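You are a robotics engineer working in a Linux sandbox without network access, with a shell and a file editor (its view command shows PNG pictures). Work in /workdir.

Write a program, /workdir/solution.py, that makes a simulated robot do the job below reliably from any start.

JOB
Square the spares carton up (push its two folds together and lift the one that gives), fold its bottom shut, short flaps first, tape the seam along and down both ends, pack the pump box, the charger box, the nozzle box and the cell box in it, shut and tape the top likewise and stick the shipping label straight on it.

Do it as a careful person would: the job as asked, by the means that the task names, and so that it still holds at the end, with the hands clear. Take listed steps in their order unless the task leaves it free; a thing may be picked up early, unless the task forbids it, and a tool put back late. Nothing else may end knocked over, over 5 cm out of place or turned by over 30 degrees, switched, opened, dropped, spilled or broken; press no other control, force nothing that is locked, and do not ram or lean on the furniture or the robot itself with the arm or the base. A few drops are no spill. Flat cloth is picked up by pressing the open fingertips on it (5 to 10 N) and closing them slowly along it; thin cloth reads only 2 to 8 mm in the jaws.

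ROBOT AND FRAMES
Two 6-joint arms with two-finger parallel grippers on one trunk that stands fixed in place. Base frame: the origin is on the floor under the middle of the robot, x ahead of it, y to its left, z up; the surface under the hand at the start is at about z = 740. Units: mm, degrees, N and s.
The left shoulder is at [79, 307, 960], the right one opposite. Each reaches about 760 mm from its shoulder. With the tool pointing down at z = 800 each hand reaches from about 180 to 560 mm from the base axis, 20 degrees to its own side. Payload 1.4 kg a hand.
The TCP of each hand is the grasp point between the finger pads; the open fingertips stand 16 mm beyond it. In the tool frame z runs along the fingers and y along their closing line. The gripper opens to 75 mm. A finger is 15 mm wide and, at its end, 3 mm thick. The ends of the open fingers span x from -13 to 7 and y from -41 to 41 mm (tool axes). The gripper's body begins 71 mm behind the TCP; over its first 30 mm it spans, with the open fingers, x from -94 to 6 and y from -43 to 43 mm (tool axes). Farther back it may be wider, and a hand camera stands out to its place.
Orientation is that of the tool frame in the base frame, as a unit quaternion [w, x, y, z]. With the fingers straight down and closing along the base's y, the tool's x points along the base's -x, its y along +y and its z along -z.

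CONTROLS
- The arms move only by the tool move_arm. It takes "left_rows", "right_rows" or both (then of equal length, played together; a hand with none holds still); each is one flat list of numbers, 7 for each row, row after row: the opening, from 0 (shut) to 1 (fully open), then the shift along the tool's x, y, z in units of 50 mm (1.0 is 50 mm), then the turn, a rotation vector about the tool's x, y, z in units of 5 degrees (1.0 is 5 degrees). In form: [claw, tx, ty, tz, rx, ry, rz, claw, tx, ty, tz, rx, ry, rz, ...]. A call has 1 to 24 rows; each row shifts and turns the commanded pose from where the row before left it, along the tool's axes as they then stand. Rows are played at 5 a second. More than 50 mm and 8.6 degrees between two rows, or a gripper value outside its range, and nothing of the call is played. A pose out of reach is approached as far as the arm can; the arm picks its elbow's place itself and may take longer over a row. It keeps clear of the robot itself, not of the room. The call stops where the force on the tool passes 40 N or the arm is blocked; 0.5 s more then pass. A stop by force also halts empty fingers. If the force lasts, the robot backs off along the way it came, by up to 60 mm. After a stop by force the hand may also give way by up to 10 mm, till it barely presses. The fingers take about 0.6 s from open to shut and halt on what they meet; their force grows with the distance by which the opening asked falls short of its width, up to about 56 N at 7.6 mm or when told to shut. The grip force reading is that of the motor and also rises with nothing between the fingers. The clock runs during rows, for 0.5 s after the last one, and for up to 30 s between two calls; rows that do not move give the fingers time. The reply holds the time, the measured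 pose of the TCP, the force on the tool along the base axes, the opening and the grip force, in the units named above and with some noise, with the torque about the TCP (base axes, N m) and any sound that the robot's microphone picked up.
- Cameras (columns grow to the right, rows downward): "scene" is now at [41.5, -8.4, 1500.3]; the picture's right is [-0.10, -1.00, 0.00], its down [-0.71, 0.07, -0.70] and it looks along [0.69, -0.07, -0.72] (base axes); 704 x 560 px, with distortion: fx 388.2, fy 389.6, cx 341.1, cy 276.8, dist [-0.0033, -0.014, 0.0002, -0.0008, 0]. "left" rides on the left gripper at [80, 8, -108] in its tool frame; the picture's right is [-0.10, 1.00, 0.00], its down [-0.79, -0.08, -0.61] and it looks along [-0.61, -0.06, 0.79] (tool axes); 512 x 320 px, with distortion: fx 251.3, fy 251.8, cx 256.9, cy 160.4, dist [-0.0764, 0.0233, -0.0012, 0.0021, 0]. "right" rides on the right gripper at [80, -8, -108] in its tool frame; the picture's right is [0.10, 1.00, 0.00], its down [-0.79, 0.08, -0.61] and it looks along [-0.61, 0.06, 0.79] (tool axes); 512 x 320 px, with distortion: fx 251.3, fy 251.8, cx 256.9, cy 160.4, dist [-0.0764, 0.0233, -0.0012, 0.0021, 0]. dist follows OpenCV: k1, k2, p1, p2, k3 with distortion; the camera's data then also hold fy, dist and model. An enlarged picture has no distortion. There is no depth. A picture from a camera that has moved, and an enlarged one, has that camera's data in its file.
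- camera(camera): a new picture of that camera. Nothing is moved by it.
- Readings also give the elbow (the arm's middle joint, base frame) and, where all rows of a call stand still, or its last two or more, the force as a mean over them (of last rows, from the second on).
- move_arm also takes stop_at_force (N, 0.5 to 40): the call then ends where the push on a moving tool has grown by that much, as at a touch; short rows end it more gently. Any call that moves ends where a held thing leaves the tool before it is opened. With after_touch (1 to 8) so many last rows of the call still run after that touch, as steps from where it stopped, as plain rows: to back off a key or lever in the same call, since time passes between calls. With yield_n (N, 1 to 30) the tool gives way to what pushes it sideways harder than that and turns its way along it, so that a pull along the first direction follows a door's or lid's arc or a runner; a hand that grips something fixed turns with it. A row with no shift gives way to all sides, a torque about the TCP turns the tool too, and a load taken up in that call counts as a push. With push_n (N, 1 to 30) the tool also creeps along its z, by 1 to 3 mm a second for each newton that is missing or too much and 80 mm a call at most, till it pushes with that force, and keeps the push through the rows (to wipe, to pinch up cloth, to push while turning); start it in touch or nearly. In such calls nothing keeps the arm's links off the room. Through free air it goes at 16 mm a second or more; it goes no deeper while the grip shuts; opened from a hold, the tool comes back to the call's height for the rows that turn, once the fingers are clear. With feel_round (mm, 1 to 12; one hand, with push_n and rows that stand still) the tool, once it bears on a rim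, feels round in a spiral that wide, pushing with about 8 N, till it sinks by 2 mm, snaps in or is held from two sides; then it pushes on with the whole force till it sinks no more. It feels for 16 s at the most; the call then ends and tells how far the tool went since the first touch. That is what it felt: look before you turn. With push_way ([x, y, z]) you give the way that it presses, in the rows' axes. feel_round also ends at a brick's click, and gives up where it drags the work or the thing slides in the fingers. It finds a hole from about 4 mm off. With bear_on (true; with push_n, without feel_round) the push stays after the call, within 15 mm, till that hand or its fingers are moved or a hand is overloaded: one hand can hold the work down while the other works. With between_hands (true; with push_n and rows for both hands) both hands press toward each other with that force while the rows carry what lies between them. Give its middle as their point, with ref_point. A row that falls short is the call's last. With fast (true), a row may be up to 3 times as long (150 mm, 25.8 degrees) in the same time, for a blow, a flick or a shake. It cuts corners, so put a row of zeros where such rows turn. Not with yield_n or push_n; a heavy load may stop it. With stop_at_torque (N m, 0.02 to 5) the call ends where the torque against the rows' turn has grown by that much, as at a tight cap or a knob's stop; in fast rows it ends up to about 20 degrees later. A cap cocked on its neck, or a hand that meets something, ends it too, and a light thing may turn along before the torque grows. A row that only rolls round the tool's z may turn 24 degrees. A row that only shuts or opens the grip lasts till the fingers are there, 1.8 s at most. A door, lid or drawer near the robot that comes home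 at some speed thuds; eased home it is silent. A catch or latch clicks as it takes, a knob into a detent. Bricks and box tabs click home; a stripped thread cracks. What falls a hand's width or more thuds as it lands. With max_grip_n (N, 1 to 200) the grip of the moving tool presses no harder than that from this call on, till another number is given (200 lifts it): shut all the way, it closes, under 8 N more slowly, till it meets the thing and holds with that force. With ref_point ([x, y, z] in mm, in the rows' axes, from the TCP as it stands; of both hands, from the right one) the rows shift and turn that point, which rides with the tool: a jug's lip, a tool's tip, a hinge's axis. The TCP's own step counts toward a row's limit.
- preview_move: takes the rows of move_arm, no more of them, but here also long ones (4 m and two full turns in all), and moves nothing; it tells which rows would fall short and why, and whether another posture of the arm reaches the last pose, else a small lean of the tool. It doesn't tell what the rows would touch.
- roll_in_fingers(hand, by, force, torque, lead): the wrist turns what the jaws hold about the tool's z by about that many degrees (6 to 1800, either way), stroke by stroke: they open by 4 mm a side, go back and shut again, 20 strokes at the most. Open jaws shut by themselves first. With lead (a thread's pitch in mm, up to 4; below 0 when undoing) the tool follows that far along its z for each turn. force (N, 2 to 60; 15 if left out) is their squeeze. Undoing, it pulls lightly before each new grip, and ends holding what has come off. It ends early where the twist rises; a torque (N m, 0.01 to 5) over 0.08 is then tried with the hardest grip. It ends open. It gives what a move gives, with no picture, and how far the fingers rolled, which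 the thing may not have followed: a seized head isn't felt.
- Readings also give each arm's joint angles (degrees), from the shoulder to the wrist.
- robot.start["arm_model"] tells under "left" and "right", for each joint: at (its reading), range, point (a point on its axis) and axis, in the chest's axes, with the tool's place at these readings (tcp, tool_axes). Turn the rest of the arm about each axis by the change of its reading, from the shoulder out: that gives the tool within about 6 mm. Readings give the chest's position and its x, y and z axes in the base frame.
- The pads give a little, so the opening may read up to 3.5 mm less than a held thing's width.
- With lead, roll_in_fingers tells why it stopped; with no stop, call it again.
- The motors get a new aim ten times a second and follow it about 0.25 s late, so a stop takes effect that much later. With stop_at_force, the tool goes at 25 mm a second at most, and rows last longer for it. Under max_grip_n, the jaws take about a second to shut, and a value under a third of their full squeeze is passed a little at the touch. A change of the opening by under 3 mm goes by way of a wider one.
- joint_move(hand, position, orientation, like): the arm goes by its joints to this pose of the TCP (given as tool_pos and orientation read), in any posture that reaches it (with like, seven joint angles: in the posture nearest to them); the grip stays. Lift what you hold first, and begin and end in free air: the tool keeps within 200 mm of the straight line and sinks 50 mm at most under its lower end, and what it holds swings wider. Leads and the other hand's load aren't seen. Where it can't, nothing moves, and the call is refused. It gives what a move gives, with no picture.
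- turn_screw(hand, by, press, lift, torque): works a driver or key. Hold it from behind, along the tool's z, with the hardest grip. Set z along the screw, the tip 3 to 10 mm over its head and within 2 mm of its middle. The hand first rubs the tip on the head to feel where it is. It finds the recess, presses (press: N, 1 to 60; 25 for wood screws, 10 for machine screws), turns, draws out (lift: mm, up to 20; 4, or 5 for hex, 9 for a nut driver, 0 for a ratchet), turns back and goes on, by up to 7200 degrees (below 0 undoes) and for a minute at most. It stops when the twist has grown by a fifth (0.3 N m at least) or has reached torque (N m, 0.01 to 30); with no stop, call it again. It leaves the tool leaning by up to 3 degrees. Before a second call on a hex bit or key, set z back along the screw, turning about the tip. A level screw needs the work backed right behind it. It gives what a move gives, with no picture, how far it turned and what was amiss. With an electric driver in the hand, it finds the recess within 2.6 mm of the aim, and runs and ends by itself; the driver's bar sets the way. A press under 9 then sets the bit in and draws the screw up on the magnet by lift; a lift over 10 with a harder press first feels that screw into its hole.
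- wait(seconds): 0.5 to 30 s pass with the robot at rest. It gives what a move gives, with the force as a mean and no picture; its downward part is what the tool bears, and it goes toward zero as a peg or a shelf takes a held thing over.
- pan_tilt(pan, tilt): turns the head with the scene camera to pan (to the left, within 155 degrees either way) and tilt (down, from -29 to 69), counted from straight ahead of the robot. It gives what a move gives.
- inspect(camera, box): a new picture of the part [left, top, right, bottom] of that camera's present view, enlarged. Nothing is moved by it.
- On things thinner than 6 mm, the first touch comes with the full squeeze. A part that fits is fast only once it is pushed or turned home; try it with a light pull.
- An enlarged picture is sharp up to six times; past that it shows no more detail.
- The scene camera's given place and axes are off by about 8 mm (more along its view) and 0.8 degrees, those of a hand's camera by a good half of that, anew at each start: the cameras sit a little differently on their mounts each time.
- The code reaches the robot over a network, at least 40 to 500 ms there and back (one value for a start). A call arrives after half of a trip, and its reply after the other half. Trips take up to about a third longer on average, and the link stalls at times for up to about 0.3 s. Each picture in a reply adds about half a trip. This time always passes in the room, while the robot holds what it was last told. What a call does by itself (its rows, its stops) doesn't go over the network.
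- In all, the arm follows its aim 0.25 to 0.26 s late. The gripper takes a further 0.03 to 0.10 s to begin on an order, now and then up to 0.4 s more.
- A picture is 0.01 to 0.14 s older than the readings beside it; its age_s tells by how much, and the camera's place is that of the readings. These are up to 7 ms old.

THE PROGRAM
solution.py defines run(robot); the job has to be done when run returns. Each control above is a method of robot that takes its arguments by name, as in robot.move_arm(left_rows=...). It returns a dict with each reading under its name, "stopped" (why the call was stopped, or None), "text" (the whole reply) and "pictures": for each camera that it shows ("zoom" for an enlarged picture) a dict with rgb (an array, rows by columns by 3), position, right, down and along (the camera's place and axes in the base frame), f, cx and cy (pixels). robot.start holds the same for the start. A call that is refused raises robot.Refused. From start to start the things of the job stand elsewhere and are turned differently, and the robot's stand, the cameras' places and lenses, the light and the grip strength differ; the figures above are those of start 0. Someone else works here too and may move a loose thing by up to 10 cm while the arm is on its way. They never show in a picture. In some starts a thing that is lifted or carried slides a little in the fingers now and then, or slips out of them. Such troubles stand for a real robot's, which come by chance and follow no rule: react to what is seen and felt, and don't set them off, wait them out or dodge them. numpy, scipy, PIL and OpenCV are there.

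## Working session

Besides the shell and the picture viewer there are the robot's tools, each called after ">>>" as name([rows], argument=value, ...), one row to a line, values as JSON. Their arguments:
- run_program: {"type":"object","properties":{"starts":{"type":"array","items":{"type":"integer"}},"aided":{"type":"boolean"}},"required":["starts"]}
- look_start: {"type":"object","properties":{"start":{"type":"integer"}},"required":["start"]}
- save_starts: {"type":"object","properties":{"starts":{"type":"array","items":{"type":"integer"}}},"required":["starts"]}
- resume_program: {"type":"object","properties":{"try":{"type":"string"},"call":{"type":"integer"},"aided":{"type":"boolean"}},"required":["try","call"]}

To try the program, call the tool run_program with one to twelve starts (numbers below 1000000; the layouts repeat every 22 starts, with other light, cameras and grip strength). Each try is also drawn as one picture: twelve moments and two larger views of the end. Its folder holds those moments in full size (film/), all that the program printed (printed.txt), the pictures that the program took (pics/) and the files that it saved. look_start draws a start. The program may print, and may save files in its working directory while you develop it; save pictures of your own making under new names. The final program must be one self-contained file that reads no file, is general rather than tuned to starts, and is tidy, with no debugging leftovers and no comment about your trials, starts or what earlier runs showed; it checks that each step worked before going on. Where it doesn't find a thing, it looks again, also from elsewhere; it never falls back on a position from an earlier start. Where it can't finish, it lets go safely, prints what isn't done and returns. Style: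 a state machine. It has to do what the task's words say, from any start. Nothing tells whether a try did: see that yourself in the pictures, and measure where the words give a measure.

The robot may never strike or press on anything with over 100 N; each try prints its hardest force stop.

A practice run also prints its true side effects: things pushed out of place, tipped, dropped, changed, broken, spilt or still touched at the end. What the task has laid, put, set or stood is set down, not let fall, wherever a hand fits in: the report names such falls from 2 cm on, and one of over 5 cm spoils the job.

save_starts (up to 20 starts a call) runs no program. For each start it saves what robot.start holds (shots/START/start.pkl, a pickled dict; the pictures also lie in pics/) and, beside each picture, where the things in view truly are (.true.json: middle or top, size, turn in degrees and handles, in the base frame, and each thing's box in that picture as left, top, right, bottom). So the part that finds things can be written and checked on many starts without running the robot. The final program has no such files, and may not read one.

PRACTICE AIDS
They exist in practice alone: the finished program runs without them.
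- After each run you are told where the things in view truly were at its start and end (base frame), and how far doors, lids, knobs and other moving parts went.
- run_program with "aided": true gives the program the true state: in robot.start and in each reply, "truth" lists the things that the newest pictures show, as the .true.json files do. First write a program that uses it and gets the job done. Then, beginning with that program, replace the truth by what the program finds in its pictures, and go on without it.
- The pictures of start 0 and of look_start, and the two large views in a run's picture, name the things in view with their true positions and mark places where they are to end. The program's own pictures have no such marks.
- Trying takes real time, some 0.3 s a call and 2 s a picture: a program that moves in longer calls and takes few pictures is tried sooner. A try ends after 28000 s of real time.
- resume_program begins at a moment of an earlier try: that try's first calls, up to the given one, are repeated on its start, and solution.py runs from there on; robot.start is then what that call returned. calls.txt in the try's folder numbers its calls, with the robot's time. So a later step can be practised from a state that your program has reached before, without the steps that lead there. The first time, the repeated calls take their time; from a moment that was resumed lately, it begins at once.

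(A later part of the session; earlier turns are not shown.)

```bash
cd /workdir; sed -n 900,1290p src/6_job.py
```

```text
        self.trace("down", str(arm.pose()[0] - arm.pose(way[-1])[0]))
        if arm.pose()[0][2] > arm.pose(way[-1])[0][2] + 7:
            self.come_out(way)
            raise Trouble("something is in the way inside the carton")

    def come_out(self, way):
        arm = self.right
        self.body.move({arm: arm.shifted(arm.told, UP * 28)}, pace=7.0, settle=0)
        self.body.move({arm: arm.bearing(way[-4::-1])}, pace=12.0, settle=0)

    def set_in(self, name, way, offset):
        self.go_down(way, offset)
        self.trace("set", name)
        self.release(self.right, 10 if name == "nozzle" else 16)
        self.packed[name] = self.lane(name)
        self.come_out(way)
        self.park(self.right)

    def centre_pump(self):
        """The pump box, the longest, must lie midway, out of the sweep of both short flaps."""
        arm, carton = self.right, self.look_at("carton")
        grip = self.packing_grips("pump")[0]
        pump, goal = self.eyes.packed_box("pump", self.packed["pump"], carton), self.lane("pump")
        if pump is None:
            raise Trouble("the pump box is not to be seen in the carton")
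        self.packed["pump"] = pump
        across, along, _ = (pump.centre - goal.centre) @ carton.axes
        twist = wrap(heading(pump.axes[:, 0]) - heading(goal.axes[:, 0]), 180)
        self.trace("pump", across, along, twist)
        patience = 0.5 * self.visits["centre_pump"]
        if abs(along) < 2 + patience and abs(twist) < 4 + patience and abs(across) < 7 + patience:
            return self.make_room
        way = self.way_in(grip, pump._replace(centre=pump.centre - carton.along * along / 2))
        arm.opening = arm.width = grip.width + 24
        self.travel(arm, way[0])
        offset = self.go_in(way)
        self.go_down(way, offset)
        self.close_on(arm, Held("pump", grip, pump))
        place, axes = arm.pose()
        shift = (goal.centre - pump.centre) * (1, 1, 0)
        way[-4:] = arm.joints(place + shift + vec(48, 28, 10, 0)[:, None] * UP, yawed(-twist) @ axes)
        self.body.move({arm: arm.bearing(arm.shifted(arm.read, offset + UP * 20))}, pace=6.0, settle=0)
        self.set_in("pump", way, self.body.trim(arm, way[-3]))
        return self.centre_pump

    def make_room(self):
        """The fingers go down beside the box packed last and open, which pushes it to the nearer wall."""
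        arm, carton = self.right, self.look_at("carton")
        name = list(self.packed)[-1]
        lane, width = LANES[name][0], BOX_SIZES[name][1]
        outward = carton.across * np.sign(lane)
        beside = self.lane(name)._replace(centre=self.lane(name).centre - outward * (width / 2 + 13))
        way = self.way_in(self.packing_grips(name)[0], beside)
        arm.opening = arm.width = 0.0
        self.travel(arm, way[0])
        self.go_down(way, self.go_in(way))
        place, axes = arm.pose(arm.told)
        stroke = HALF_WIDTH - 45 - width - (beside.centre - carton.centre) @ outward
        for share in np.linspace(0, 1, 9)[1:]:
            arm.opening = 66 * share
            swing = turn(np.cross(outward, UP), math.degrees(stroke * share / HAND[0]))
            self.body.move({arm: arm.joints(place + outward * stroke * share, swing @ axes)}, settle=1)
        arm.opening = 40.0
        self.body.move({arm: arm.told})
        self.trace("set", name)
        self.come_out(way)
        self.park(arm)
        return self.pack

    def make_way(self, name, balls):
        """Lays a thing where it is clear of some balls and of the carton."""
        self.visits["moving the " + name] += 1
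        if name == "gun":
            self.move_gun(self.gun_aside(balls))
            return

        standing = Carton(*(self.work_spot(name) if self.spot is None else self.spot), CARRY_YAW, True)

        def crowding(places):
            gaps = np.minimum(gaps_to_balls(box_balls(places), balls), gaps_to_blocks(box_balls(places), self.carton.blocks()))
            left_of_it = places.centre[:, 1] - standing.centre[1] - HALF_LENGTH
            return 2 * np.exp(-gaps.min(-1).clip(-40) / 40) + np.exp((70 - left_of_it).clip(max=80) / 30)

        self.ferry(name, crowding)

    def free_room(self, name, balls):
        """How far a thing would lie from the others and from the table's edges; balls fill it at each of some places."""
        near, far = self.table
        inside = np.minimum(balls[..., :2] - near, far + (40, 0) - balls[..., :2]).min(-1) - balls[..., 3]
        return np.minimum(gaps_to_blocks(balls, self.room(name)[1:] + self.carton.blocks()), inside).min(-1)

    def ferry(self, name, wish):
        """The left hand lays a box elsewhere on the table; wish tells the cost of places. False if there is none."""
        arm, (near, far) = self.left, self.table
        if arm in self.held:
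            box, taking = self.held[arm].origin, [(0.0, self.held[arm].grip)]
        else:
            box = self.lying[name]
            taking = sorted(((self.grip_cost(arm, name, box, grip) + abs(grip.axes[0, 2]) / 3, grip)
                             for grip in leaning_grips(box)), key=lambda option: option[0])
        if taking[0][0] > 2.5 and self.visits["dragging the " + name] < 3:
            self.drag_box(name)
            return True
        x, y, yaw = np.array(list(itertools.product(np.arange(near[0] + 35, far[0] + 20, 20),
                                                    np.arange(far[1] - 35, far[1] - 480, -20), range(0, 360, 30)))).T
        places = Block(np.column_stack([x, y, 0 * x + box.centre[2]]), yawed(yaw), box.half)
        gaps = self.free_room(name, box_balls(places))
        places, gaps = some_of(places, gaps >= min(8, gaps.max())), gaps[gaps >= min(8, gaps.max())]
        costs = np.exp((5 - gaps) / 12) + wish(places)
        places, costs = some_of(places, np.argsort(costs)[:800]), np.sort(costs)[:800]
        costs = np.array([cost + costs + self.grip_cost(arm, name, places, grip) for cost, grip in taking[:5]])
        which, where = np.unravel_index(costs.argmin(), costs.shape)
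        grip, place = taking[which][1], some_of(places, where)
        self.note("ferry", {arm: Plan([arm.joints(*grip.tool_pose(b.centre, b.axes)) for b in (box, place)], 0, (), costs.min())})
        if costs.min() > ROOMY:
            return False
        if arm not in self.held:
            self.take(arm, name, grip)
        self.lay(arm, place)
        self.park(arm)
        return True

    def drag_box(self, name):
        """Draws a box that can't be gripped where it lies to where it can; pressed behind its middle, it won't tip."""
        box = self.lying[name]
        shifts = np.vstack([CIRCLE * far for far in (30, 55, 80, 105, 130)])
        gaps = np.min([self.free_room(name, box_balls(box._replace(centre=box.centre + shifts * share)))
                       for share in (0.25, 0.5, 0.75, 1)], 0)
        goals = box._replace(centre=box.centre + shifts)
        costs = np.min([self.grip_cost(self.left, name, goals, grip) for grip in leaning_grips(box)], 0)
        shift = shifts[np.argmin(costs + np.exp(np.minimum(-gaps / 6, 3)) + np.linalg.norm(shifts, axis=1) / 200)]
        behind = box.axes[:, 1] * (unit(shift) @ box.axes[:, 1]) * box.half[1] / 2
        self.drag(name, box.centre + UP * box.half[2] - behind, shift, 3.5)

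    def drag(self, name, point, shift, force):
        """Presses a fingertip on a point of a thing and draws it over the table."""
        self.visits["dragging the " + name] += 1
        blocks = self.room(name) + self.carton.blocks()
        touches = [Touch(point + shift * share, -UP, (unit(shift) * 0.55 * (share > 0) - UP) * force, blocks, how=GRIPPING)
                   for share in np.linspace(0, 1, 4)]
        plans, arm = roomiest(lambda arm: ({arm: arm.plan(touches)}, arm), zip(self.body.arms))
        self.what = "drag"
        self.engage(plans, but=name)
        self.lost.add(name)
        self.play(plans, "drag")
        self.let_go({arm: UP})
        self.park(arm)

    # ---- the tape gun

    def gun_cost(self, gun, grip):
        return self.grip_cost(self.right, "gun", gun, grip)

    def gun_aside(self, avoid):
        """A place for the gun that is well clear of some balls and of the carton."""
        gun, (near, far) = self.lying["gun"], self.table
        x, y, yaw = np.array(list(itertools.product(np.arange(near[0], far[0], 25), near[1] + np.arange(30, 260, 15),
                                                    range(-45, 91, 15)))).T
        places = Block(np.column_stack([x, y, 0 * x + gun.centre[2]]), yawed(yaw), None)
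        balls = placed(GUN_BALLS, places.centre, places.axes)
        costs = (np.exp((-self.free_room("gun", balls) / 8).clip(max=10)) + np.abs(yaw - gun.yaw) / 300
                 + np.exp(((22 - gaps_to_balls(balls, avoid).min(-1)) / 14).clip(max=10))
                 + 3 * np.exp(-gaps_to_blocks(balls, self.carton.blocks()).min(-1).clip(0) / 90))
        best = np.argsort(costs)[:600]
        costs = costs[best] + np.min([self.gun_cost(gun, grip) + self.gun_cost(some_of(places, best), grip)
                                      for grip in CARRYING_GRIPS], 0)
        return Gun(*(numbers[best[costs.argmin()]] for numbers in (x, y, yaw)))

    def gun_rest(self):
        """A place near its own, clear of the carton, where the hand can take the gun either way round."""
        home, room, options = self.gun_home or self.lying["gun"], self.room("gun")[1:] + self.carton.blocks(), []
        avoid, roll = vec(*self.carton.middle()[:2], TABLE_Z, 200)[None], home.centre + home.axes @ ROLL
        for dx, dy, yaw in itertools.product(range(-120, 21, 20), range(-20, 81, 25), range(30, 101, 10)):
            gun = Gun(*(roll + vec(dx, dy, 0) - yawed(yaw) @ ROLL)[:2], yaw)
            balls = placed(GUN_BALLS, gun.centre, gun.axes)
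            gap = min(gaps_to_blocks(balls, room).min(), gaps_to_balls(balls, avoid).min())
            cost = self.gun_cost(gun, TAPING_GRIP) + math.exp(min(10, (15 - gap) / 15))
            options.append((cost + abs(yaw - home.yaw) / 400 - dx / 1000, gun))
        return min(options, key=lambda option: option[0])[1]

    def move_gun(self, goal):
        """Lifts the gun a little and lays it elsewhere."""
        if self.right not in self.held:
            gun = self.lying["gun"]
            self.take(self.right, "gun", min(CARRYING_GRIPS, key=lambda grip: self.gun_cost(gun, grip)
                                             + self.gun_cost(goal, grip)))
        self.lay(self.right, goal)
        self.park()

    def fetch_gun(self):
        """Takes the gun with the hand's camera toward the roll; it is turned first if the wrist can't do that."""
        if self.right in self.held:
            return self.tape
        if self.gun_cost(self.look_at("gun"), TAPING_GRIP) < 1.5:
            self.take(self.right, "gun", TAPING_GRIP)
            return self.tape
        self.move_gun(self.gun_rest())
        return self.fetch_gun

    def tape(self):
        """The left hand holds the flaps shut while the roller goes up one end, along the seam and down the other."""
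        left, right, body = self.left, self.right, self.body
        if right not in self.held:
            return self.fetch_gun
        self.park(left)
        carton = self.look_at("carton", LONG_FLAPS)
        _, steps = self.plan_taping(carton)
        self.travel(right, Roller(body, carton).path(IN_SIGHT)[0][0])
        grip = self.eyes.grip_on_gun(right)
        self.trace("gun", grip)
        self.what = "hold"
        self.engage({left: steps["hold"]})
        self.play({left: steps["hold"]}, "hold")
        carton = self.carton = self.eyes.carton(carton.folded(far=90, near=90))
        if left.tip()[2] > carton.top[2] + 14:
            raise Trouble("the long flaps are not held shut")
        roller = Roller(body, carton, grip)
        self.travel(right, roller.path(AT_THE_START)[0][0])
        roller.go(AT_THE_START * 2)
        if not roller.go(UP_THE_END):
            raise Trouble("the tape has not taken hold")
        roller.go(ON_TO_THE_TOP)
        left.opening = FULL_OPENING
        self.let_go({left: UP})
        self.engage({left: steps["anchor"]})
        self.play({left: steps["anchor"]}, "anchor")
        roller.go(ALONG_THE_TOP)
        roller.go(OVER_THE_END + DOWN_THE_END + CUTTING + OFF_THE_END)
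        self.let_go({left: UP})
        return self.put_gun_down

    def put_gun_down(self):
        self.park(self.left)
        if self.right in self.held:
            self.move_gun(self.gun_rest())
        return self.check_tape

    def check_tape(self):
        """A seam that is not taped from end to end and down the end in sight gets another strip."""
        carton = self.look_at("carton", LONG_FLAPS)
        if not self.eyes.taped(carton):
            print("the seam is not taped all along")
            return self.fold_long
        self.carton = carton.folded(**dict.fromkeys(SIDES, 90))
        self.done("tape the bottom" if carton.stilts else "tape the top")
        return self.lay_down if carton.stilts else self.put_gun_back

    def put_gun_back(self):
        gun, home = self.look_at("gun"), self.gun_home
        if np.linalg.norm(gun.centre - home.centre) < 25 and abs(wrap(gun.yaw - home.yaw)) < 12:
            return self.fetch_label
        self.move_gun(home)
        return self.put_gun_back

    def plan_taping(self, carton):
        """The cost of taping a carton that stands so, and the left hand's plans for it."""
        shut = carton.folded(**dict.fromkeys(SIDES, 90))
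        room, held, self.right.load = self.room("gun"), self.right.load, TAPING_GRIP.load
        cost, swept = 0.0, {}
        for name, stations in (("hold", IN_SIGHT + AT_THE_START + UP_THE_END + ON_TO_THE_TOP),
                               ("anchor", ALONG_THE_TOP + OVER_THE_END + DOWN_THE_END + CUTTING)):
            free, pressing = Roller(self.body, carton).path(stations)
            cost += self.right.cost(free, pressing, room, opening=22).max()
            swept[name] = np.vstack([thinned(self.right.balls(free, 22)[0]),
                                     thinned(self.right.balls(free, 22, False)[0]) + vec(0, 0, 0, SELF_GUARD)])
        self.right.load = held
        blocks = room + shut.blocks()
        hold = [Touch(carton.top + carton.along * 75 + UP * up, -UP, -(UP + carton.along / 6) * force, blocks, opening)
                for up, force, opening in ((60, 0, 75), (30, 7, 72), (0, 16, 62))]
        leans = itertools.product(range(-56, 57, 7), (-1, 1))
        choices = np.array([tool_axes(turn(carton.across, lean) @ -UP, carton.across * sign) for lean, sign in leans])
        steps = {"hold": self.left.plan(hold, choices, [swept["hold"]] * 3, swivel=0)}
        for along, across in ((72, 54), (80, 66)):
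            point = carton.top + carton.along * along + carton.across * across
            anchor = [Touch(point, -UP, carton.along * 2 - UP * 17, blocks)]
            plan = self.left.plan(anchor, None, [swept["anchor"]])
            if "anchor" not in steps or plan.cost + 0.3 < steps["anchor"].cost:
                steps["anchor"] = plan
        return cost + total_cost(steps), steps

    # ---- the label

    def fetch_label(self):
        """Pinches the end of the label that stands out from the feeder, and draws the label off."""
        arm, room = self.left, self.room() + self.carton.blocks()
        label = self.label = self.eyes.label(self.label)
        inward = label.axes[:, 0]
        tip = label.centre - inward * (LABEL_SIZE[0] / 2 - PINCH)
        options = []
        for pitch, slant, side in itertools.product((6, 12, 18, 24), (0, -10, -20), (1, -1)):
            axes = turn(label.axes[:, 1], pitch) @ tool_axes(yawed(slant) @ inward, UP * side)
            back, up = vec(45, 25, 0, 10, 40, 100, 100), vec(0, 0, 0, 3, 12, 30, 100)
            way = arm.joints(tip - axes @ FINGERTIP - back[:, None] * inward + up[:, None] * UP, axes)
            cost = arm.cost(way, way, room, opening=24).max()
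            options.append((cost + abs(pitch - 12) / 50 + abs(slant) / 50, slant, way))
        cost, self.label_slant, way = min(options, key=lambda option: option[0])
        self.note("label", {arm: Plan(way, way, (), cost)})
        if cost > ROOMY:
            raise Trouble("the label is out of reach")
        arm.opening = arm.width = 24.0
        self.travel(arm, way[0])
        self.body.trim(arm, way[1])
        self.body.trim(arm, way[2])
        self.body.grip(arm, 0.0, 20)
        self.body.move({arm: way[3:6]}, pace=5.0)
        self.body.move({arm: way[6]})
        self.rest[arm] = arm.told
        if self.eyes.still_there(label):
            self.rest[arm] = PARKED
            raise Trouble("the label has stayed on the feeder")
        return self.stick_label

    def stick_label(self):
        """Lays the label on from its free end; the right hand holds that down while the left one draws off."""
        left, right, body = self.left, self.right, self.body
        carton = self.look_at("carton")
        forward, free, blocks = -carton.along, LABEL_SIZE[0] - PINCH, self.room() + carton.blocks()
        heights = vec(95, 70, 62, 54, 45, 35, 25, 16, 10)
        slack = np.minimum(24, free - np.sqrt(free ** 2 - heights ** 2))
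        axes = turn(np.cross(UP, forward), 24) @ tool_axes(yawed(self.label_slant) @ forward,
                                                           UP * np.sign(left.pose()[1][2, 1]))

        def plan(aside):
            tip = carton.top + carton.across * aside - forward * (LABEL_SIZE[0] / 2 - PINCH)
            way = left.joints(tip + heights[:, None] * UP + slack[:, None] * forward - axes @ FINGERTIP, axes)
            hold = [Touch(tip + forward * 70, -UP, -UP * 7, blocks)]
            return {left: Plan(way, way, (), left.cost(way[:-2], way[:-2], blocks).max()),
                    right: right.plan(hold, None, [thinned(left.balls(way[-1])[0])])}, way

        plans, way = roomiest(plan, zip((LABEL_ASIDE, -LABEL_ASIDE)))
        self.note("stick", plans)
        del plans[left]
        left.load = Load(string_of_balls(FINGERTIP, FINGERTIP + vec(0, -np.sign(axes[2, 1]) * 35, 70), 3, 30), 0, 0 * UP)
        self.travel(left, way[0])
        left.load = NO_LOAD
        body.move({left: left.shifted(way[1:], body.trim(left, way[0]))}, pace=4.0)
        self.engage(plans)
        self.play(plans, "label")
        self.rest[left] = PARKED
        body.grip(left, 8.0)
        body.move({left: left.shifted(left.told, -forward * 45)}, pace=4.0)
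        self.let_go({left: UP, right: UP})
        self.park()
        return self.press_label

    def press_label(self):
        """Dabs the label down from end to end with the open fingertips."""
        arm, carton = self.right, self.look_at("carton")
        label = self.eyes.stuck_label(carton)
        blocks = self.room() + carton.blocks()
        touches = [Touch(label.centre + label.axes[:, 0] * along, -UP, -UP * 8, blocks, 40.0)
                   for along in np.linspace(-49, 49, 8)]
        leans = itertools.product(range(-30, 31, 10), (-1, 1))
        choices = np.array([tool_axes(turn(carton.across, lean) @ -UP, carton.across * sign) for lean, sign in leans])
        plan = arm.plan(touches, choices, swivel=10)
        self.what = "dab"
        self.engage({arm: plan})
        for free, pressing in zip(plan.free, plan.pressing):
            above = arm.shifted(free, UP * 9)
            self.body.move({arm: [above, pressing]}, pace=8.0, settle=3)
            self.trace("dab")
            self.body.move({arm: above}, pace=10.0, settle=1)
        self.let_go({arm: UP})
        self.park()
        return self.check_label

    def check_label(self):
        carton = self.look_at("carton")
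        skew = wrap(heading(self.eyes.stuck_label(carton).axes[:, 0]) - heading(carton.along), 180)
        print("The job is done." if abs(skew) < 5 else f"Not done: the label is {abs(skew):.0f} degrees askew.")

    def trace(self, *words):
        pass


def total_cost(plans):
    return sum(plan.cost for plan in plans.values())


def roomiest(plan, variants):
    """Plans variants until one is roomy, else takes the best; plan gives the hands' plans first."""
    tried = []
    for variant in variants:
        tried.append(plan(*variant))
        if total_cost(tried[-1][0]) < 1:
            break
    return min(tried, key=lambda result: total_cost(result[0]))
```

```bash
cd /workdir; cat dev/hooks.py; cat dev/build.py; for s in 4 5 9; do echo == $s; grep -v '^ ' runs/092_start$s/log.txt | cut -c1-220 | head -60; done
```

```text
# ================= DEV HOOKS
import pickle, time, builtins
LOG=[]
def print(*a,**k):
    if not LOG: LOG.append(open('log.txt','w'))
    builtins.print(*a,**k,file=LOG[0],flush=True)
    t=' '.join(map(str,a))
    if len(a)==1 and not k and t[:1] not in ' +-T' and '(' not in t[:4] or t.startswith(('The ','Not done')): builtins.print(int(NOW[0]),t[:70])
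NOW=[0]
np.set_printoptions(precision=1,suppress=True,linewidth=190)
class Proxy:
    def __init__(s,r): s.r=r;s.start=r.start;s.Refused=r.Refused;s.truth={};s.t=r.start.get('t',0);s.n=0;s.last=r.start;s.eat(r.start)
    def eat(s,x):
        s.t=NOW[0]=x.get('t',s.t);s.last=x
        if 'truth' in x:
            T=x['truth'];T=T['things'] if isinstance(T,dict) else T
            s.fresh=set()
            for t in T: s.truth[t['name']]=dict(t,at=s.t)
        if x.get('stopped'): print('  !! stop',s.t,x['stopped'][:75],x.get('left_contact_force'),x.get('right_contact_force'))
        for l in x.get('text','').split('\n'):
            if 'out of reach' in l: print('  !!',l[:200])
        return x
    def __getattr__(s,k):
        f=getattr(s.r,k)
        def g(**kw): s.n+=1;return s.eat(f(**kw))
        return g
def dump(o,seen):
    if isinstance(o,(Proxy,)): return ('@proxy',)
    if isinstance(o,View): return None
    if o is NO_LOAD: return ('@noload',)
    if o is TAPING_GRIP: return ('@tg',)
    if isinstance(o,Grip) and o in CARRYING_GRIPS: return ('@cg',CARRYING_GRIPS.index(o))
    if isinstance(o,Arm) and id(o) in seen: return ('@arm',o.name)
    if isinstance(o,Body) and id(o) in seen: return ('@body',)
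    if isinstance(o,tuple) and hasattr(o,'_fields'): return ('@nt',type(o).__name__,[dump(v,seen) for v in o])
    if isinstance(o,Counter): return o
    if isinstance(o,dict): return ('@dict',[(dump(k,seen),dump(v,seen)) for k,v in o.items()])
    if isinstance(o,(list,tuple)): return ('@'+type(o).__name__,[dump(v,seen) for v in o])
    if type(o).__module__==Job.__module__ and hasattr(o,'__dict__'):
        seen.add(id(o));return ('@obj',type(o).__name__,{k:dump(v,seen) for k,v in o.__dict__.items()})
    return o
def undump(o,job,proxy):
    if not(isinstance(o,tuple) and o and isinstance(o[0],str) and o[0][0]=='@'): return o
    u=lambda v:undump(v,job,proxy);k=o[0]
    if k=='@proxy': return proxy
    if k=='@noload': return NO_LOAD
    if k=='@tg': return TAPING_GRIP
    if k=='@cg': return CARRYING_GRIPS[o[1]]
    if k=='@arm': return getattr(job.body,o[1])
    if k=='@body': return job.body
    if k=='@nt': return globals()[o[1]](*map(u,o[2]))
    if k=='@dict': return {u(a):u(b) for a,b in o[1]}
    if k=='@list': return [u(v) for v in o[1]]
    if k=='@tuple': return tuple(u(v) for v in o[1])
    C=globals()[o[1]]
    x={'Job':job,'DevJob':job,'Body':job.body,'Eyes':job.eyes,'DevEyes':job.eyes}.get(o[1]) or (getattr(job.body,o[2]['name']) if o[1]=='Arm' else C.__new__(C))
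    for a,b in o[2].items(): setattr(x,a,u(b))
    return x
def tval(P,n):
    t=P.truth.get(n);return t
def true_carton(P,guess):
    t={k[14:]:v for k,v in P.truth.items() if k.startswith('spares carton') and 'centre' in v};c=lambda n:vec(*t[n]['centre'])
    if isinstance(guess,Tube):
        w=max((k for k in t if k.endswith('wall')),key=lambda k:t[k]['at']);ang=t[w]['now'] if 'back' not in w else 180-t[w]['now']
        if guess.shut:
            f=t[''];yaw=guess.yaw+wrap(f['yaw']+90-guess.yaw,90);return Tube(*c('')[:2],yaw,90,True)
        if '' in t: return Tube(*c('')[:2],t['']['yaw']+90,ang)
        k=Tube(0,0,heading(c('left top flap')-c('left bottom flap')),ang)
        return Tube(*(c('back wall')-k.slope()*2*HALF_WIDTH)[:2],k.yaw,ang)
    up='top' if not guess.stilts else 'bottom';new=max(v['at'] for v in t.values())
    if t['']['at']<new-0.01: print('   (front wall is old)')
    yaw=guess.yaw+wrap(t['']['yaw']+90-guess.yaw,180);ex=yawed(yaw)[:,0];m=1 if (c('')-guess.centre)@ex<0 else -1
    C=c('')+ex*m*HALF_WIDTH;names={'left':'left','right':'right','front':'near' if m>0 else 'far','back':'far' if m>0 else 'near'}
    fl=dict(guess.flaps)
    for k,n in names.items():
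        if f'{k} {up} flap' in t: fl[n]=t[f'{k} {up} flap']['now']
    return Carton(*C[:2],yaw,guess.stilts,fl)
def cstr(c):
    if isinstance(c,Tube): return 'tube %s yaw %.1f ang %.1f'%(c.foot[:2],c.yaw,c.angle)
    return 'carton %s yaw %.1f '%(c.centre[:2],c.yaw)+' '.join('%s %.0f'%(k[0],v) for k,v in c.flaps.items())
def brief(P):
    t={k[14:]:v for k,v in P.truth.items() if k.startswith('spares carton') and 'centre' in v}
    if not t: return ''
    new=max(v['at'] for v in t.values());t={k:v for k,v in t.items() if v['at']==new}
    s=' '.join('%s=%g'%(''.join(w[0] for w in k.split()),v['now']) for k,v in sorted(t.items()) if 'now' in v and abs(v['now'])>2.5 and k not in('back wall','right wall'))
    f=t.get('');return (('%s y%g t%g '%(f['centre'],f['yaw'],f['tilt'])) if f else '')+s+(' (old)' if new<P.t-0.01 else '')
def cs(c): return np.r_[c.foot[:2],c.yaw,c.angle] if isinstance(c,Tube) else np.r_[c.centre[:2],c.yaw,list(c.flaps.values())]
class DevEyes(Eyes):
    def tr(s,n):
        P=s.body.robot;t=P.truth.get(n);return t if t and t['at']>=P.t-0.01 else None
    def err(s,n,c,yaw,dy=0,per=180):
        t=s.tr(n);return '%s(%.0f %.0f %.0f%s)'%(n[:3],*(c[:2]-vec(*t['centre'][:2])),wrap(yaw-t['yaw']-dy,per),' TILT%g'%t['tilt'] if t.get('tilt') else '') if t else '%s[%.0f %.0f %.0f]'%(n[:3],*c[:2],yaw)
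    def view(s,*a,**k):
        v=Eyes.view(s,*a,**k);s.dev_view=v;return v
    def table(s):
        r=Eyes.table(s);print('  table',vec(*r[0]),r[1].ravel(),end=' ');return r
    def label(s,g): l=Eyes.label(s,g);print(s.err('shipping label',l.centre,heading(l.axes[:,0]),90,360),end=' ');return l
    def stuck_label(s,c):
        l=Eyes.stuck_label(s,c);print('  label',(l.centre-c.top)@c.axes,'%.1f'%wrap(heading(l.axes[:,0])-c.yaw-90,180),s.err('shipping label',l.centre,heading(l.axes[:,0]),90));return l
    def gun(s,g): r=Eyes.gun(s,g);print(s.err('red tape gun',r.centre,r.yaw,0,360),end=' ');return r
    def box(s,n,g,but=()): r=Eyes.box(s,n,g,but);print(s.err(n+' box',r.centre,heading(r.axes[:,0])),end='\n' if n=='cell' else ' ');return r
    def packed_box(s,n,g,c):
        r=Eyes.packed_box(s,n,g,c);print('  packed',r and s.err(n+' box',r.centre,heading(r.axes[:,0])));return r
    def told(s,g,c):
        try: e='err %s'%(cs(c)-cs(true_carton(s.body.robot,g or c))).round().astype(int)
        except Exception: e=''
        print('  see',cstr(c),e,end='\n' if g else ' ')
        if LOOKS: pickle.dump((dump(g,set()),dump(c,set()),dict(s.body.robot.truth),s.mount,s.tone,s.body.robot.last['pictures']['zoom'],s.dev_view.clear.astype(np.uint8)),open('see_%06.1f.pkl'%s.body.robot.t,'wb'))
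        return c
    def carton(s,g,loose=()): return s.told(g,Eyes.carton(s,g,loose))
    def tube(s,g): return s.told(g,Eyes.tube(s,g))
    def sight(s,arm,on_table=False):
        p=arm.tip();ok=Eyes.sight(s,arm,on_table);d=np.linalg.norm(arm.tip()-p);print(('T' if on_table else '+') if ok else '-',end='%.1f'%d if d>.5 else '');return ok
    def taped(s,c):
        r=Eyes.taped(s,c);v=s.dev_view;print('  tape',np.array([v.share(v.coloured('tape'),[p]) for p in c.seam_patches()]));return r
    def missing(s,things):
        r=Eyes.missing(s,things)
        if r: print('  missing',r)
        return r
    def calibrate(s):
        m=Eyes.calibrate(s);print(' cal %d'%m,s.mount,*(['%s %s %s'%(a.base-Arm(a.name).base,rotation_vector(a.tilt)[:2],a.offsets) for a in s.body.arms] if s.sightings[-1][-1] else []));return m
class Halt(Exception): pass
class DevJob(Job):
    def come_clear(s):
        s.troubles=getattr(s,'troubles',0)+1
        if s.troubles>RECOVER: raise Halt()
        Job.come_clear(s)
    def note(s,what,plans):
        print('  plan',what,' '.join('%s %.2f (%d,%d)-(%d,%d)'%(a.name[0],p.cost,*[v for R in(a.pose(p.free[0])[1],a.pose(p.free[-1])[1]) for v in(heading(R[:,2]),-math.degrees(math.asin(R[2,2]*.99999)))]) for a,p in plans.items()))
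    def trace(s,*w):
        if w[0]=='gun':
            A=s.right;o,G=TAPING_GRIP.thing_pose(*A.pose());c,R=w[1].thing_pose(*A.pose());t=s.eyes.tr('red tape gun');ax=s.carton.axes
            print('  gun seen-model roller',(c+R@ROLLER-o-G@ROLLER)@ax,'rot',rotation_vector(R@G.T)@ax,'true-seen',t and (t['centre']-c)@ax)
            return
        if w[0]=='pop' and (VERBOSE is True or 'pop' in VERBOSE):
            print('   ',*['%.1f'%x if isinstance(x,float) else x for x in w],*['%s tip%s F%s lag %.0f/%.0f/%.0f'%(a.name[0],a.tip(),a.push(a.tip()),np.linalg.norm(a.pose(a.told)[0]-a.pose()[0]),np.linalg.norm(rotation_vector(a.pose(a.told)[1].T@a.pose()[1])),np.abs(a.told-a.read).max()) for a in s.body.arms],brief(s.body.robot));return
        if w[0] in('grip','set','load') and w[1]!='gun' and (VERBOSE is True or w[0] in VERBOSE):
            A=[a for a in s.body.arms if np.abs(a.told-PARKED).max()>8][-1];t=s.body.robot.truth.get(w[1]+' box');p,R=A.pose()
            if t: print('   ',*w,'tcp',p,'box-in-tool',(vec(*t['centre'])-p)@R,'dyaw %.1f'%wrap(t['yaw']-heading(R[:,0]),180),'tilt',t.get('tilt'),'F',A.push(p),'' if t['at']==s.body.robot.t else 'old')
            return
        if VERBOSE is True or w[0] in VERBOSE: print('   ',*['%.1f'%x if isinstance(x,float) else x for x in w],*['%s%s'%(a.name[0],a.push(a.tip())) for a in s.body.arms if np.abs(a.told-PARKED).max()>8],brief(s.body.robot))
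def roll_trace(s,st):
    A=s.arm;o,G=s.grip.thing_pose(*A.pose());ro=o+G@ROLLER;c=s.carton;r=lambda v:' '.join('%.0f'%x for x in v)
    print('    roll',r(st),'|',r((ro-c.top)@c.axes),'| F',A.push(ro)@c.axes,'sh',r(s.shift),'| ao',r(s.aim_off),s.body.robot.last.get('heard') or '',brief(s.body.robot)[:26])
Roller.trace=roll_trace
def patch(job):
    if CALFROM:
        d=pickle.load(open(CALFROM,'rb'));job.eyes.sightings=[(getattr(job.body,s[0]),*s[1:]) for s in d];job.eyes.calibrate()
    if job.eyes.table_top is None: job.eyes.table_top=job.table
    job.eyes.head=None;job.eyes.turn_head(HEAD)
def run(robot):
    P=Proxy(robot);job=DevJob(P)
    job.eyes=DevEyes(job.body)
    state=job.start;saves=[]
    if RESUME:
        saves=[x for x in pickle.load(open(f'/workdir/runs/{RESUME}/states.pkl','rb')) if x[0]<=P.t+0.05]
        t,name,d,truth=saves.pop();undump(d,job,P);P.truth=truth|P.truth;state=getattr(job,STATE or name);job.body.take(robot.start);patch(job);print('resume',t,P.t,name)
    n=0;count={}
    try:
        while state and state.__name__!=UNTIL:
            saves.append((P.t,state.__name__,dump(job,set()),dict(P.truth)));pickle.dump(saves,open('states.pkl','wb'))
            count[state.__name__]=count.get(state.__name__,0)+1
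            if count[state.__name__]>MAXREP+8*(state.__name__=='pack'): print('too many '+state.__name__);break
            print('==',state.__name__,int(P.t),end=' ' if VERBOSE==() else '\n')
            state=job.step(state)
    except Halt: print('HALT')
    except Exception: import traceback;print('CRASH',1);builtins.print(traceback.format_exc()[-600:])
    saves.append((P.t,state.__name__ if state else 'end',dump(job,set()),dict(P.truth)));pickle.dump(saves,open('states.pkl','wb'))
#!/usr/bin/env python3
"""build.py [final] [KEY=value ...]; at=RUN:state[:k] prints the call to resume from"""
import sys,glob,pickle,py_compile,os
src=''.join(open(f).read() for f in sorted(glob.glob('/workdir/src/[0-9]*.py')))
if 'final' in sys.argv:
    open('/workdir/solution.py','w').write(src.rstrip()+'\n')
else:
    o=dict(LOOKS='True',CALFROM='None',RESUME='None',STATE='None',UNTIL='None',VERBOSE='()',MAXREP='9',RECOVER='2');extra=''
    for a in sys.argv[1:]:
        k,v=a.split('=',1)
        if k=='at':
            run,st,*n=v.split(':');run=os.path.basename(sorted(glob.glob('/workdir/runs/'+run+'*'),key=len)[0])
            t=[x[0] for x in pickle.load(open(f'/workdir/runs/{run}/states.pkl','rb')) if x[1]==st][int(n[0]) if n else 0]
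            c=[l.split() for l in open(f'/workdir/runs/{run}/calls.txt')];c=[x for x in c if x and x[0].isdigit() and float(x[1])<=t+0.051]
            print('resume',run,'call',c[-1][0],c[-1][1],t);o['RESUME']=repr(run)
        elif k=='x': extra+=open('/workdir/dev/'+v).read()
        elif k in('STATE','UNTIL','CALFROM'): o[k]=repr(v)
        elif k=='VERBOSE': o[k]='True' if v=='1' else repr(tuple(v.split(',')))
        else: o[k]=v
    open('/workdir/solution.py','w').write(src+''.join(f'{k}={v}\n' for k,v in o.items())+open('/workdir/dev/hooks.py').read()+extra)
py_compile.compile('/workdir/solution.py',doraise=True)
== 4
== start 0
== survey 8
== calibrate_in_air 11
++++1.0++0.8++++++++1.1+++-++0.8+++++++++ cal 27 [ 4.4 -3.1 -1.1 -0.2  0.3  0.1]
== survey 194
red(-1 1 1) pum(0 -1 -1) cha(-1 -3 -0) noz(-1 -3 -1) cel(1 -2 -1)
== calibrate_on_table 194
TT-TTTTTT cal 34 [ 5.9 -7.9 -2.3 -0.6  0.2  0.1] [-6.   4.6 -0.8] [ 0.2 -0.1] [ 0.1 -0.   0.1 -1.3 -1.2  0.7] [ 2.2  1.5 -3.1] [-0.2 -0.4] [-0.6  0.6 -0.   1.6 -0.1  0.4]
== survey 345
red(-4 4 1) pum(-2 0 -1) cha(-3 -1 -0) noz(-4 -1 -1) cel(-2 0 -1)
== square 345
== pop_open 345
pop_open: the gun is in the way
== pop_open 389
pop_open: stopped in row 7 (left hand): the force on the tool passed its limit at 42 N (the readings are from after the stop); the commanded pose is now the measured one
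== square 430
cel(-2 0 -1)
cha(-3 -1 -0) noz(-4 -1 -1) pum(-2 0 -1)   see tube [ 345.2 -162.8] yaw 9.9 ang 0.0 err [-1 -2 -1 -2]
== pop_open 430
pop_open: stopped in row 6 (left hand): the force on the tool passed its limit at 41 N (the readings are from after the stop); the commanded pose is now the measured one
== square 477
cel(-2 0 -1)
cha(-3 -1 -0) noz(-4 -1 -1) pum(-2 0 -1)   see tube [ 345.7 -161.7] yaw 10.0 ang 0.0 err [ 0 -1 -1 -2]
== pop_open 477
pop_open: stopped in row 6 (left hand): the force on the tool passed its limit at 42 N (the readings are from after the stop); the commanded pose is now the measured one
== square 522
cel(-2 0 -1)
cha(-3 -1 -0) noz(-4 -1 -0) pum(-2 0 -1)   see tube [ 345.5 -161.9] yaw 9.8 ang 0.0 err [ 0 -1 -1 -2]
== pop_open 522
== square 583
pum(-2 0 -1) cel(-2 0 -1)
cha(-3 -1 -0)   see tube [ 341.3 -189.2] yaw 9.6 ang 0.0 err [-1  1  0 -2]
noz(-4 -1 -1)   see tube [ 340.9 -190.1] yaw 9.7 ang 0.0 err [-1  0  0 -2]
== pop_open 583
pop_open: a finger has slipped off its fold
== square 646
pum(-2 0 -1) cel(-2 0 -1)
cha(-3 -1 0)   see tube [ 344.3 -207.6] yaw 6.8 ang 0.0 err [-2  0 -1 -2]
noz(-4 -1 -1)   see tube [ 344.2 -209.2] yaw 6.8 ang 0.0 err [-2 -1 -1 -2]
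== pop_open 646
pop_open: stopped in row 13 (left hand): the force on the tool passed its limit at 40 N (the readings are from after the stop); the commanded pose is now the measured one
== square 697
cel(-2 0 -1)
cha(-3 -1 -0) noz(-4 -1 -1) pum(-2 0 -1)   see tube [ 343.7 -207.5] yaw 6.9 ang 0.0 err [-1 -1 -1 -2]
== pop_open 697
pop_open: a finger has slipped off its fold
== square 749
pum(-2 0 -1) cel(-2 0 -1)
cha(-3 -1 -0)   see tube [ 338.8 -223. ] yaw 6.9 ang 0.0 err [-1 -1 -1 -2]
noz(-4 -1 -1)   see tube [ 338.7 -222.7] yaw 6.9 ang 0.0 err [-1 -1 -1 -2]
== pop_open 749
pop_open: a finger has slipped off its fold
HALT
== 5
== start 0
== survey 7
== calibrate_in_air 9
++++++2.3++++++++++0.8++++-+0.8+++++++ cal 27 [ 1.3  0.5  3.1 -0.2  0.2 -0.7]
== survey 169
red[685 -560 13] pum(-2 0 0) cha(-0 0 0) noz(0 1 1) cel(-1 1 0)
== calibrate_on_table 169
TTTTT-TTT cal 34 [ 2.8 -1.7  4.5 -0.7  0.1 -0.7] [ 3.3  3.6 -2.3] [0.5 0.1] [-0.4 -0.2  0.2  1.7 -1.2 -0.6] [-6.  -0.2 -2.1] [-0.1 -0.1] [-0.1  0.2 -0.1 -0.1 -0.1  0.5]
== survey 292
red[678 -554 13] pum(-6 1 0) cha(-6 1 -0) noz(-6 2 1) cel(-5 2 0)
== square 292
== pop_open 292
pop_open: stopped in row 13 (left hand): the force on the tool passed its limit at 40 N (the readings are from after the stop); the commanded pose is now the measured one
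== square 347
pum(-6 1 0) cel(-5 2 0)
noz(-5 2 1) cha(-6 1 -0)   see tube [ 473.9 -147.9] yaw 12.7 ang 0.0 err [-3  2  0 -2]
== pop_open 347
pop_open: a finger has slipped off its fold
== square 393
pum(-6 1 0) cel(-5 2 0)
cha(-6 1 -0) noz(-6 2 1)   see tube [453.3 -98.1] yaw 12.0 ang 2.7 err [-3  1  0 -2]
== pop_open 393
pop_open: stopped in row 3 (left hand): the force on the tool passed its limit at 40 N (the readings are from after the stop); the commanded pose is now the measured one
== square 441
pum(-6 1 0) cel(-5 2 0)
cha(-6 1 0) noz(-5 2 1)   see tube [449.1 -79.4] yaw 11.4 ang 2.8 err [-3  2 -1 -2]
== pop_open 441
pop_open: stopped in row 7 (left hand): the force on the tool passed its limit at 42 N (the readings are from after the stop); the commanded pose is now the measured one
== square 480
pum(-6 1 1) cel(-5 2 0)
noz(-5 2 1) cha(-6 1 0)   see tube [448.8 -79.3] yaw 11.5 ang 2.8 err [-3  2  0 -2]
== pop_open 480
pop_open: a finger has slipped off its fold
== square 526
pum(-6 2 0) cel(-5 2 0)
cha(-6 1 0) noz(-5 2 1)   see tube [444.1 -37.9] yaw 8.4 ang 2.0 err [-2  1  0 -2]
== pop_open 526
pop_open: stopped in row 6 (left hand): the force on the tool passed its limit at 40 N (the readings are from after the stop); the commanded pose is now the measured one
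== square 569
pum(-6 2 0) cel(-5 1 1)
cha(-6 1 -0) noz(-5 2 1)   see tube [439.3  -7.6] yaw 7.1 ang 2.7 err [-3  2  0 -2]
== pop_open 569
pop_open: stopped in row 6 (left hand): the force on the tool passed its limit at 43 N (the readings are from after the stop); the commanded pose is now the measured one
HALT
== 9
== start 0
== survey 7
== calibrate_in_air 10
+0.9+2.4+0.9+++++1.2++0.8+++1.1+2.3++++++-0.8++++++++ cal 27 [-5.8 -4.4  4.7  0.6  0.   0.2]
== survey 184
red[672 -636 11] pum(9 -4 -0) cha(9 -6 -0) noz(11 -4 -1) cel(10 -6 -0)
== calibrate_on_table 184
calibrate_on_table: the nozzle is no longer where it was
== calibrate_on_table 208
noz(10 -5 0) TTT0.8TTT-TT cal 34 [-5.  -6.9  3.8  0.4  0.   0.2] [-5.7  0.3 -0.9] [0.1 0.1] [ 0.6 -0.1 -0.1 -4.2  0.1  0. ] [-1.1 -3.8 -1.7] [-0.1 -0.3] [ 0.3  0.6 -0.6 -1.5  2.   2.8]
== survey 330
red[672 -637 11] pum(8 -5 -0) cha(9 -6 -0) noz(10 -5 -0) cel(10 -6 -0)
== square 330
== pop_open 330
pop_open: stopped in row 6 (left hand): the force on the tool passed its limit at 40 N (the readings are from after the stop); the commanded pose is now the measured one
== square 383
pum(8 -5 -0) cha(9 -6 -0) cel(10 -6 -0)
noz(10 -5 0)   see tube [ 509.  -209.1] yaw -5.0 ang 0.0 err [10 -4  0 -2]
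== pop_open 383
pop_open: stopped in row 4 (left hand): the force on the tool passed its limit at 40 N (the readings are from after the stop); the commanded pose is now the measured one
== square 429
pum(8 -5 0) cha(9 -6 0) cel(10 -6 -0)
noz(10 -5 0)   see tube [ 508.8 -208.7] yaw -5.0 ang 0.0 err [10 -4  0 -2]
== pop_open 429
pop_open: stopped in row 4 (left hand): the force on the tool passed its limit at 40 N (the readings are from after the stop); the commanded pose is now the measured one
== square 475
noz(10 -5 -0) pum(8 -5 0) cha(8 -6 -0) cel(10 -6 -0)
== pop_open 475
pop_open: stopped in row 7 (left hand): the force on the tool passed its limit at 40 N (the readings are from after the stop); the commanded pose is now the measured one
== square 521
noz(10 -5 0) pum(8 -5 -0) cha(9 -6 -0) cel(10 -6 -1)
== pop_open 521
pop_open: stopped in row 4 (left hand): the force on the tool passed its limit at 40 N (the readings are from after the stop); the commanded pose is now the measured one
== square 567
noz(10 -5 0) pum(8 -5 0) cha(9 -6 -0) cel(10 -7 -0)
== pop_open 567
pop_open: stopped in row 3 (left hand): the force on the tool passed its limit at 40 N (the readings are from after the stop); the commanded pose is now the measured one
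HALT
```

```bash
cd /workdir; sed -n '/== pop_open 330/,/== square 429/p' runs/092_start9/log.txt | cut -c1-260; sed -n '/== pop_open 292/,/== square 393/p' runs/092_start5/log.txt | cut -c1-260;  sed -n '/== pop_open 389/,/== square 430/p' runs/092_start4/log.txt | cut -c1-260; sed -n '/== pop_open 522/,/== square 646/p' runs/092_start4/log.txt | cut -c1-260
```

```text
== pop_open 330
  plan pop -68 l 0.90 (-34,40)-(-34,40) r 1.06 (66,60)-(66,60)
  !! stop 365.3 stopped in row 6 (left hand): the force on the tool passed its limit at 40  [1.6, -1.6, 0.0] [-3.5, 2.4, 1.2]
pop_open: stopped in row 6 (left hand): the force on the tool passed its limit at 40 N (the readings are from after the stop); the commanded pose is now the measured one
== square 383
pum(8 -5 -0) cha(9 -6 -0) cel(10 -6 -0)
noz(10 -5 0)   see tube [ 509.  -209.1] yaw -5.0 ang 0.0 err [10 -4  0 -2]
== pop_open 383
  plan pop -68 l 0.98 (-34,40)-(-34,40) r 1.06 (66,60)-(66,60)
  !! stop 411.3 stopped in row 4 (left hand): the force on the tool passed its limit at 40  [0.0, 0.5, 0.1] [-0.9, 1.4, -0.1]
pop_open: stopped in row 4 (left hand): the force on the tool passed its limit at 40 N (the readings are from after the stop); the commanded pose is now the measured one
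== square 429
== pop_open 292
  plan pop 0 l 0.84 (-19,45)-(-19,45) r 1.41 (49,38)-(49,38)
    pop 0 3 415.9 -1.2 l tip[442.7 -30.8 747.7] F[ 3.5 -5.1 -5.3] lag 14/3/2 r tip[ 535.4 -436.2  752.3] F[-0.7  2.1  0.3] lag 15/3/2 [476.0, -149.0, 742.0] y-78 t0 
    pop 0 9 411.3 -0.7 l tip[442.9 -32.8 748.2] F[  4.4 -10.4  -7.6] lag 41/9/6 r tip[ 534.7 -433.6  752.8] F[-1.4  7.7  0.1] lag 49/11/6 [476.0, -150.0, 742.0] y-78 t0 
  !! stop 330.5 stopped in row 13 (left hand): the force on the tool passed its limit at 40 [0.2, 0.7, -0.7] [-1.6, 0.1, 0.2]
pop_open: stopped in row 13 (left hand): the force on the tool passed its limit at 40 N (the readings are from after the stop); the commanded pose is now the measured one
== square 347
pum(-6 1 0) cel(-5 2 0)
noz(-5 2 1) cha(-6 1 -0)   see tube [ 473.9 -147.9] yaw 12.7 ang 0.0 err [-3  2  0 -2]
== pop_open 347
  plan pop 0 l 1.03 (-17,40)-(-17,40) r 1.37 (49,38)-(49,38)
    pop 0 3 401.8 0.0 l tip[444.  -37.6 753.8] F[ 2.6 -2.5 -3.9] lag 5/1/1 r tip[ 534.3 -429.1  750.9] F[ 0.   2.2 -0.2] lag 12/3/1 [477.0, -142.0, 742.0] y-78 t0 lw=3.5
    pop 0 9 329.1 0.1 l tip[435.1 -66.5 761.3] F[ 1.1 -1.4 -1.9] lag 2/0/0 r tip[ 515.7 -385.5  751. ] F[-0.6  0.7  0.7] lag 5/1/1 [457.0, -100.0, 742.0] y-77 t0 lw=4.2
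pop_open: a finger has slipped off its fold
== square 393
== pop_open 389
  plan pop 34 l 0.73 (-42,46)-(-42,46) r 1.70 (57,38)-(57,38)
  !! stop 413.8 stopped in row 7 (left hand): the force on the tool passed its limit at 42  [1.0, 1.5, 1.2] [-2.1, 0.7, 0.8]
pop_open: stopped in row 7 (left hand): the force on the tool passed its limit at 42 N (the readings are from after the stop); the commanded pose is now the measured one
== square 430
== pop_open 522
  plan pop 34 l 0.81 (-36,49)-(-36,49) r 1.69 (57,38)-(57,38)
    pop 0 3 439.9 1.3 l tip[345.1  -6.7 742. ] F[ 11.  -18.3 -23.7] lag 40/9/10 r tip[ 426.2 -439.   749.9] F[-0.2  1.7 -0.2] lag 10/2/1 [340.0, -158.0, 746.0] y-78 t2 
    pop 0 9 398.1 10.2 l tip[344.8  -8.1 742.4] F[ 11.6 -23.5 -26.3] lag 64/14/13 r tip[ 407.6 -400.9  758.8] F[ 0.4  0.3 -0.1] lag 1/0/0 [339.0, -158.0, 746.0] y-78 t2 
    pop 30 14.0 310.3 89.1 l tip[355.  -79.4 769.6] F[-0.1  0.4 -0.1] lag 4/1/0 r tip[ 400.2 -378.7  837.7] F[ 0.3  0.  -0.3] lag 2/0/1 [342.0, -190.0, 746.0] y-80 t2 
    pop 45 3 364.1 118.9 l tip[358.2 -48.5 749. ] F[-0.9  1.3  1.8] lag 4/0/1 r tip[ 413.5 -388.4  867.5] F[ 0.7  0.4 -0.6] lag 2/0/1 [342.0, -190.0, 746.0] y-80 t2 
    pop 20 0 410.9 60.9 l tip[356.3 -36.5 741.9] F[-0.4  1.3  0. ] lag 13/2/1 r tip[ 429.  -435.3  809.5] F[ 0.5  0.  -0.9] lag 4/0/1 [342.0, -190.0, 746.0] y-80 t2 
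== square 583
  missing ['carton']
pum(-2 0 -1) cel(-2 0 -1)
cha(-3 -1 -0)   see tube [ 341.3 -189.2] yaw 9.6 ang 0.0 err [-1  1  0 -2]
noz(-4 -1 -1)   see tube [ 340.9 -190.1] yaw 9.7 ang 0.0 err [-1  0  0 -2]
== pop_open 583
  plan pop 68 l 1.17 (-72,56)-(-72,56) r 1.69 (54,35)-(54,35)
    pop 0 3 431.4 1.9 l tip[375.7 -28.7 741.3] F[  7.9 -12.7 -15.7] lag 41/10/9 r tip[ 451.8 -453.2  754. ] F[-0.4  0.2  0.2] lag 1/0/1 [342.0, -190.0, 746.0] y-80 t2 
    pop 0 3 398.5 1.3 l tip[384.  -60.4 747.2] F[ 2.2 -4.  -4.5] lag 10/2/2 r tip[ 452.2 -452.9  753.4] F[-0.2  0.2  0. ] lag 1/0/0 [342.0, -190.0, 746.0] y-80 t2 
    pop 0 9 345.5 7.9 l tip[382.1 -83.2 751.1] F[ 0.1 -2.9 -0.3] lag 19/4/2 r tip[ 440.4 -423.6  760. ] F[-0.1  0.6 -0.1] lag 2/1/1 [346.0, -208.0, 748.0] y-82 t2 
pop_open: a finger has slipped off its fold
== square 646
```

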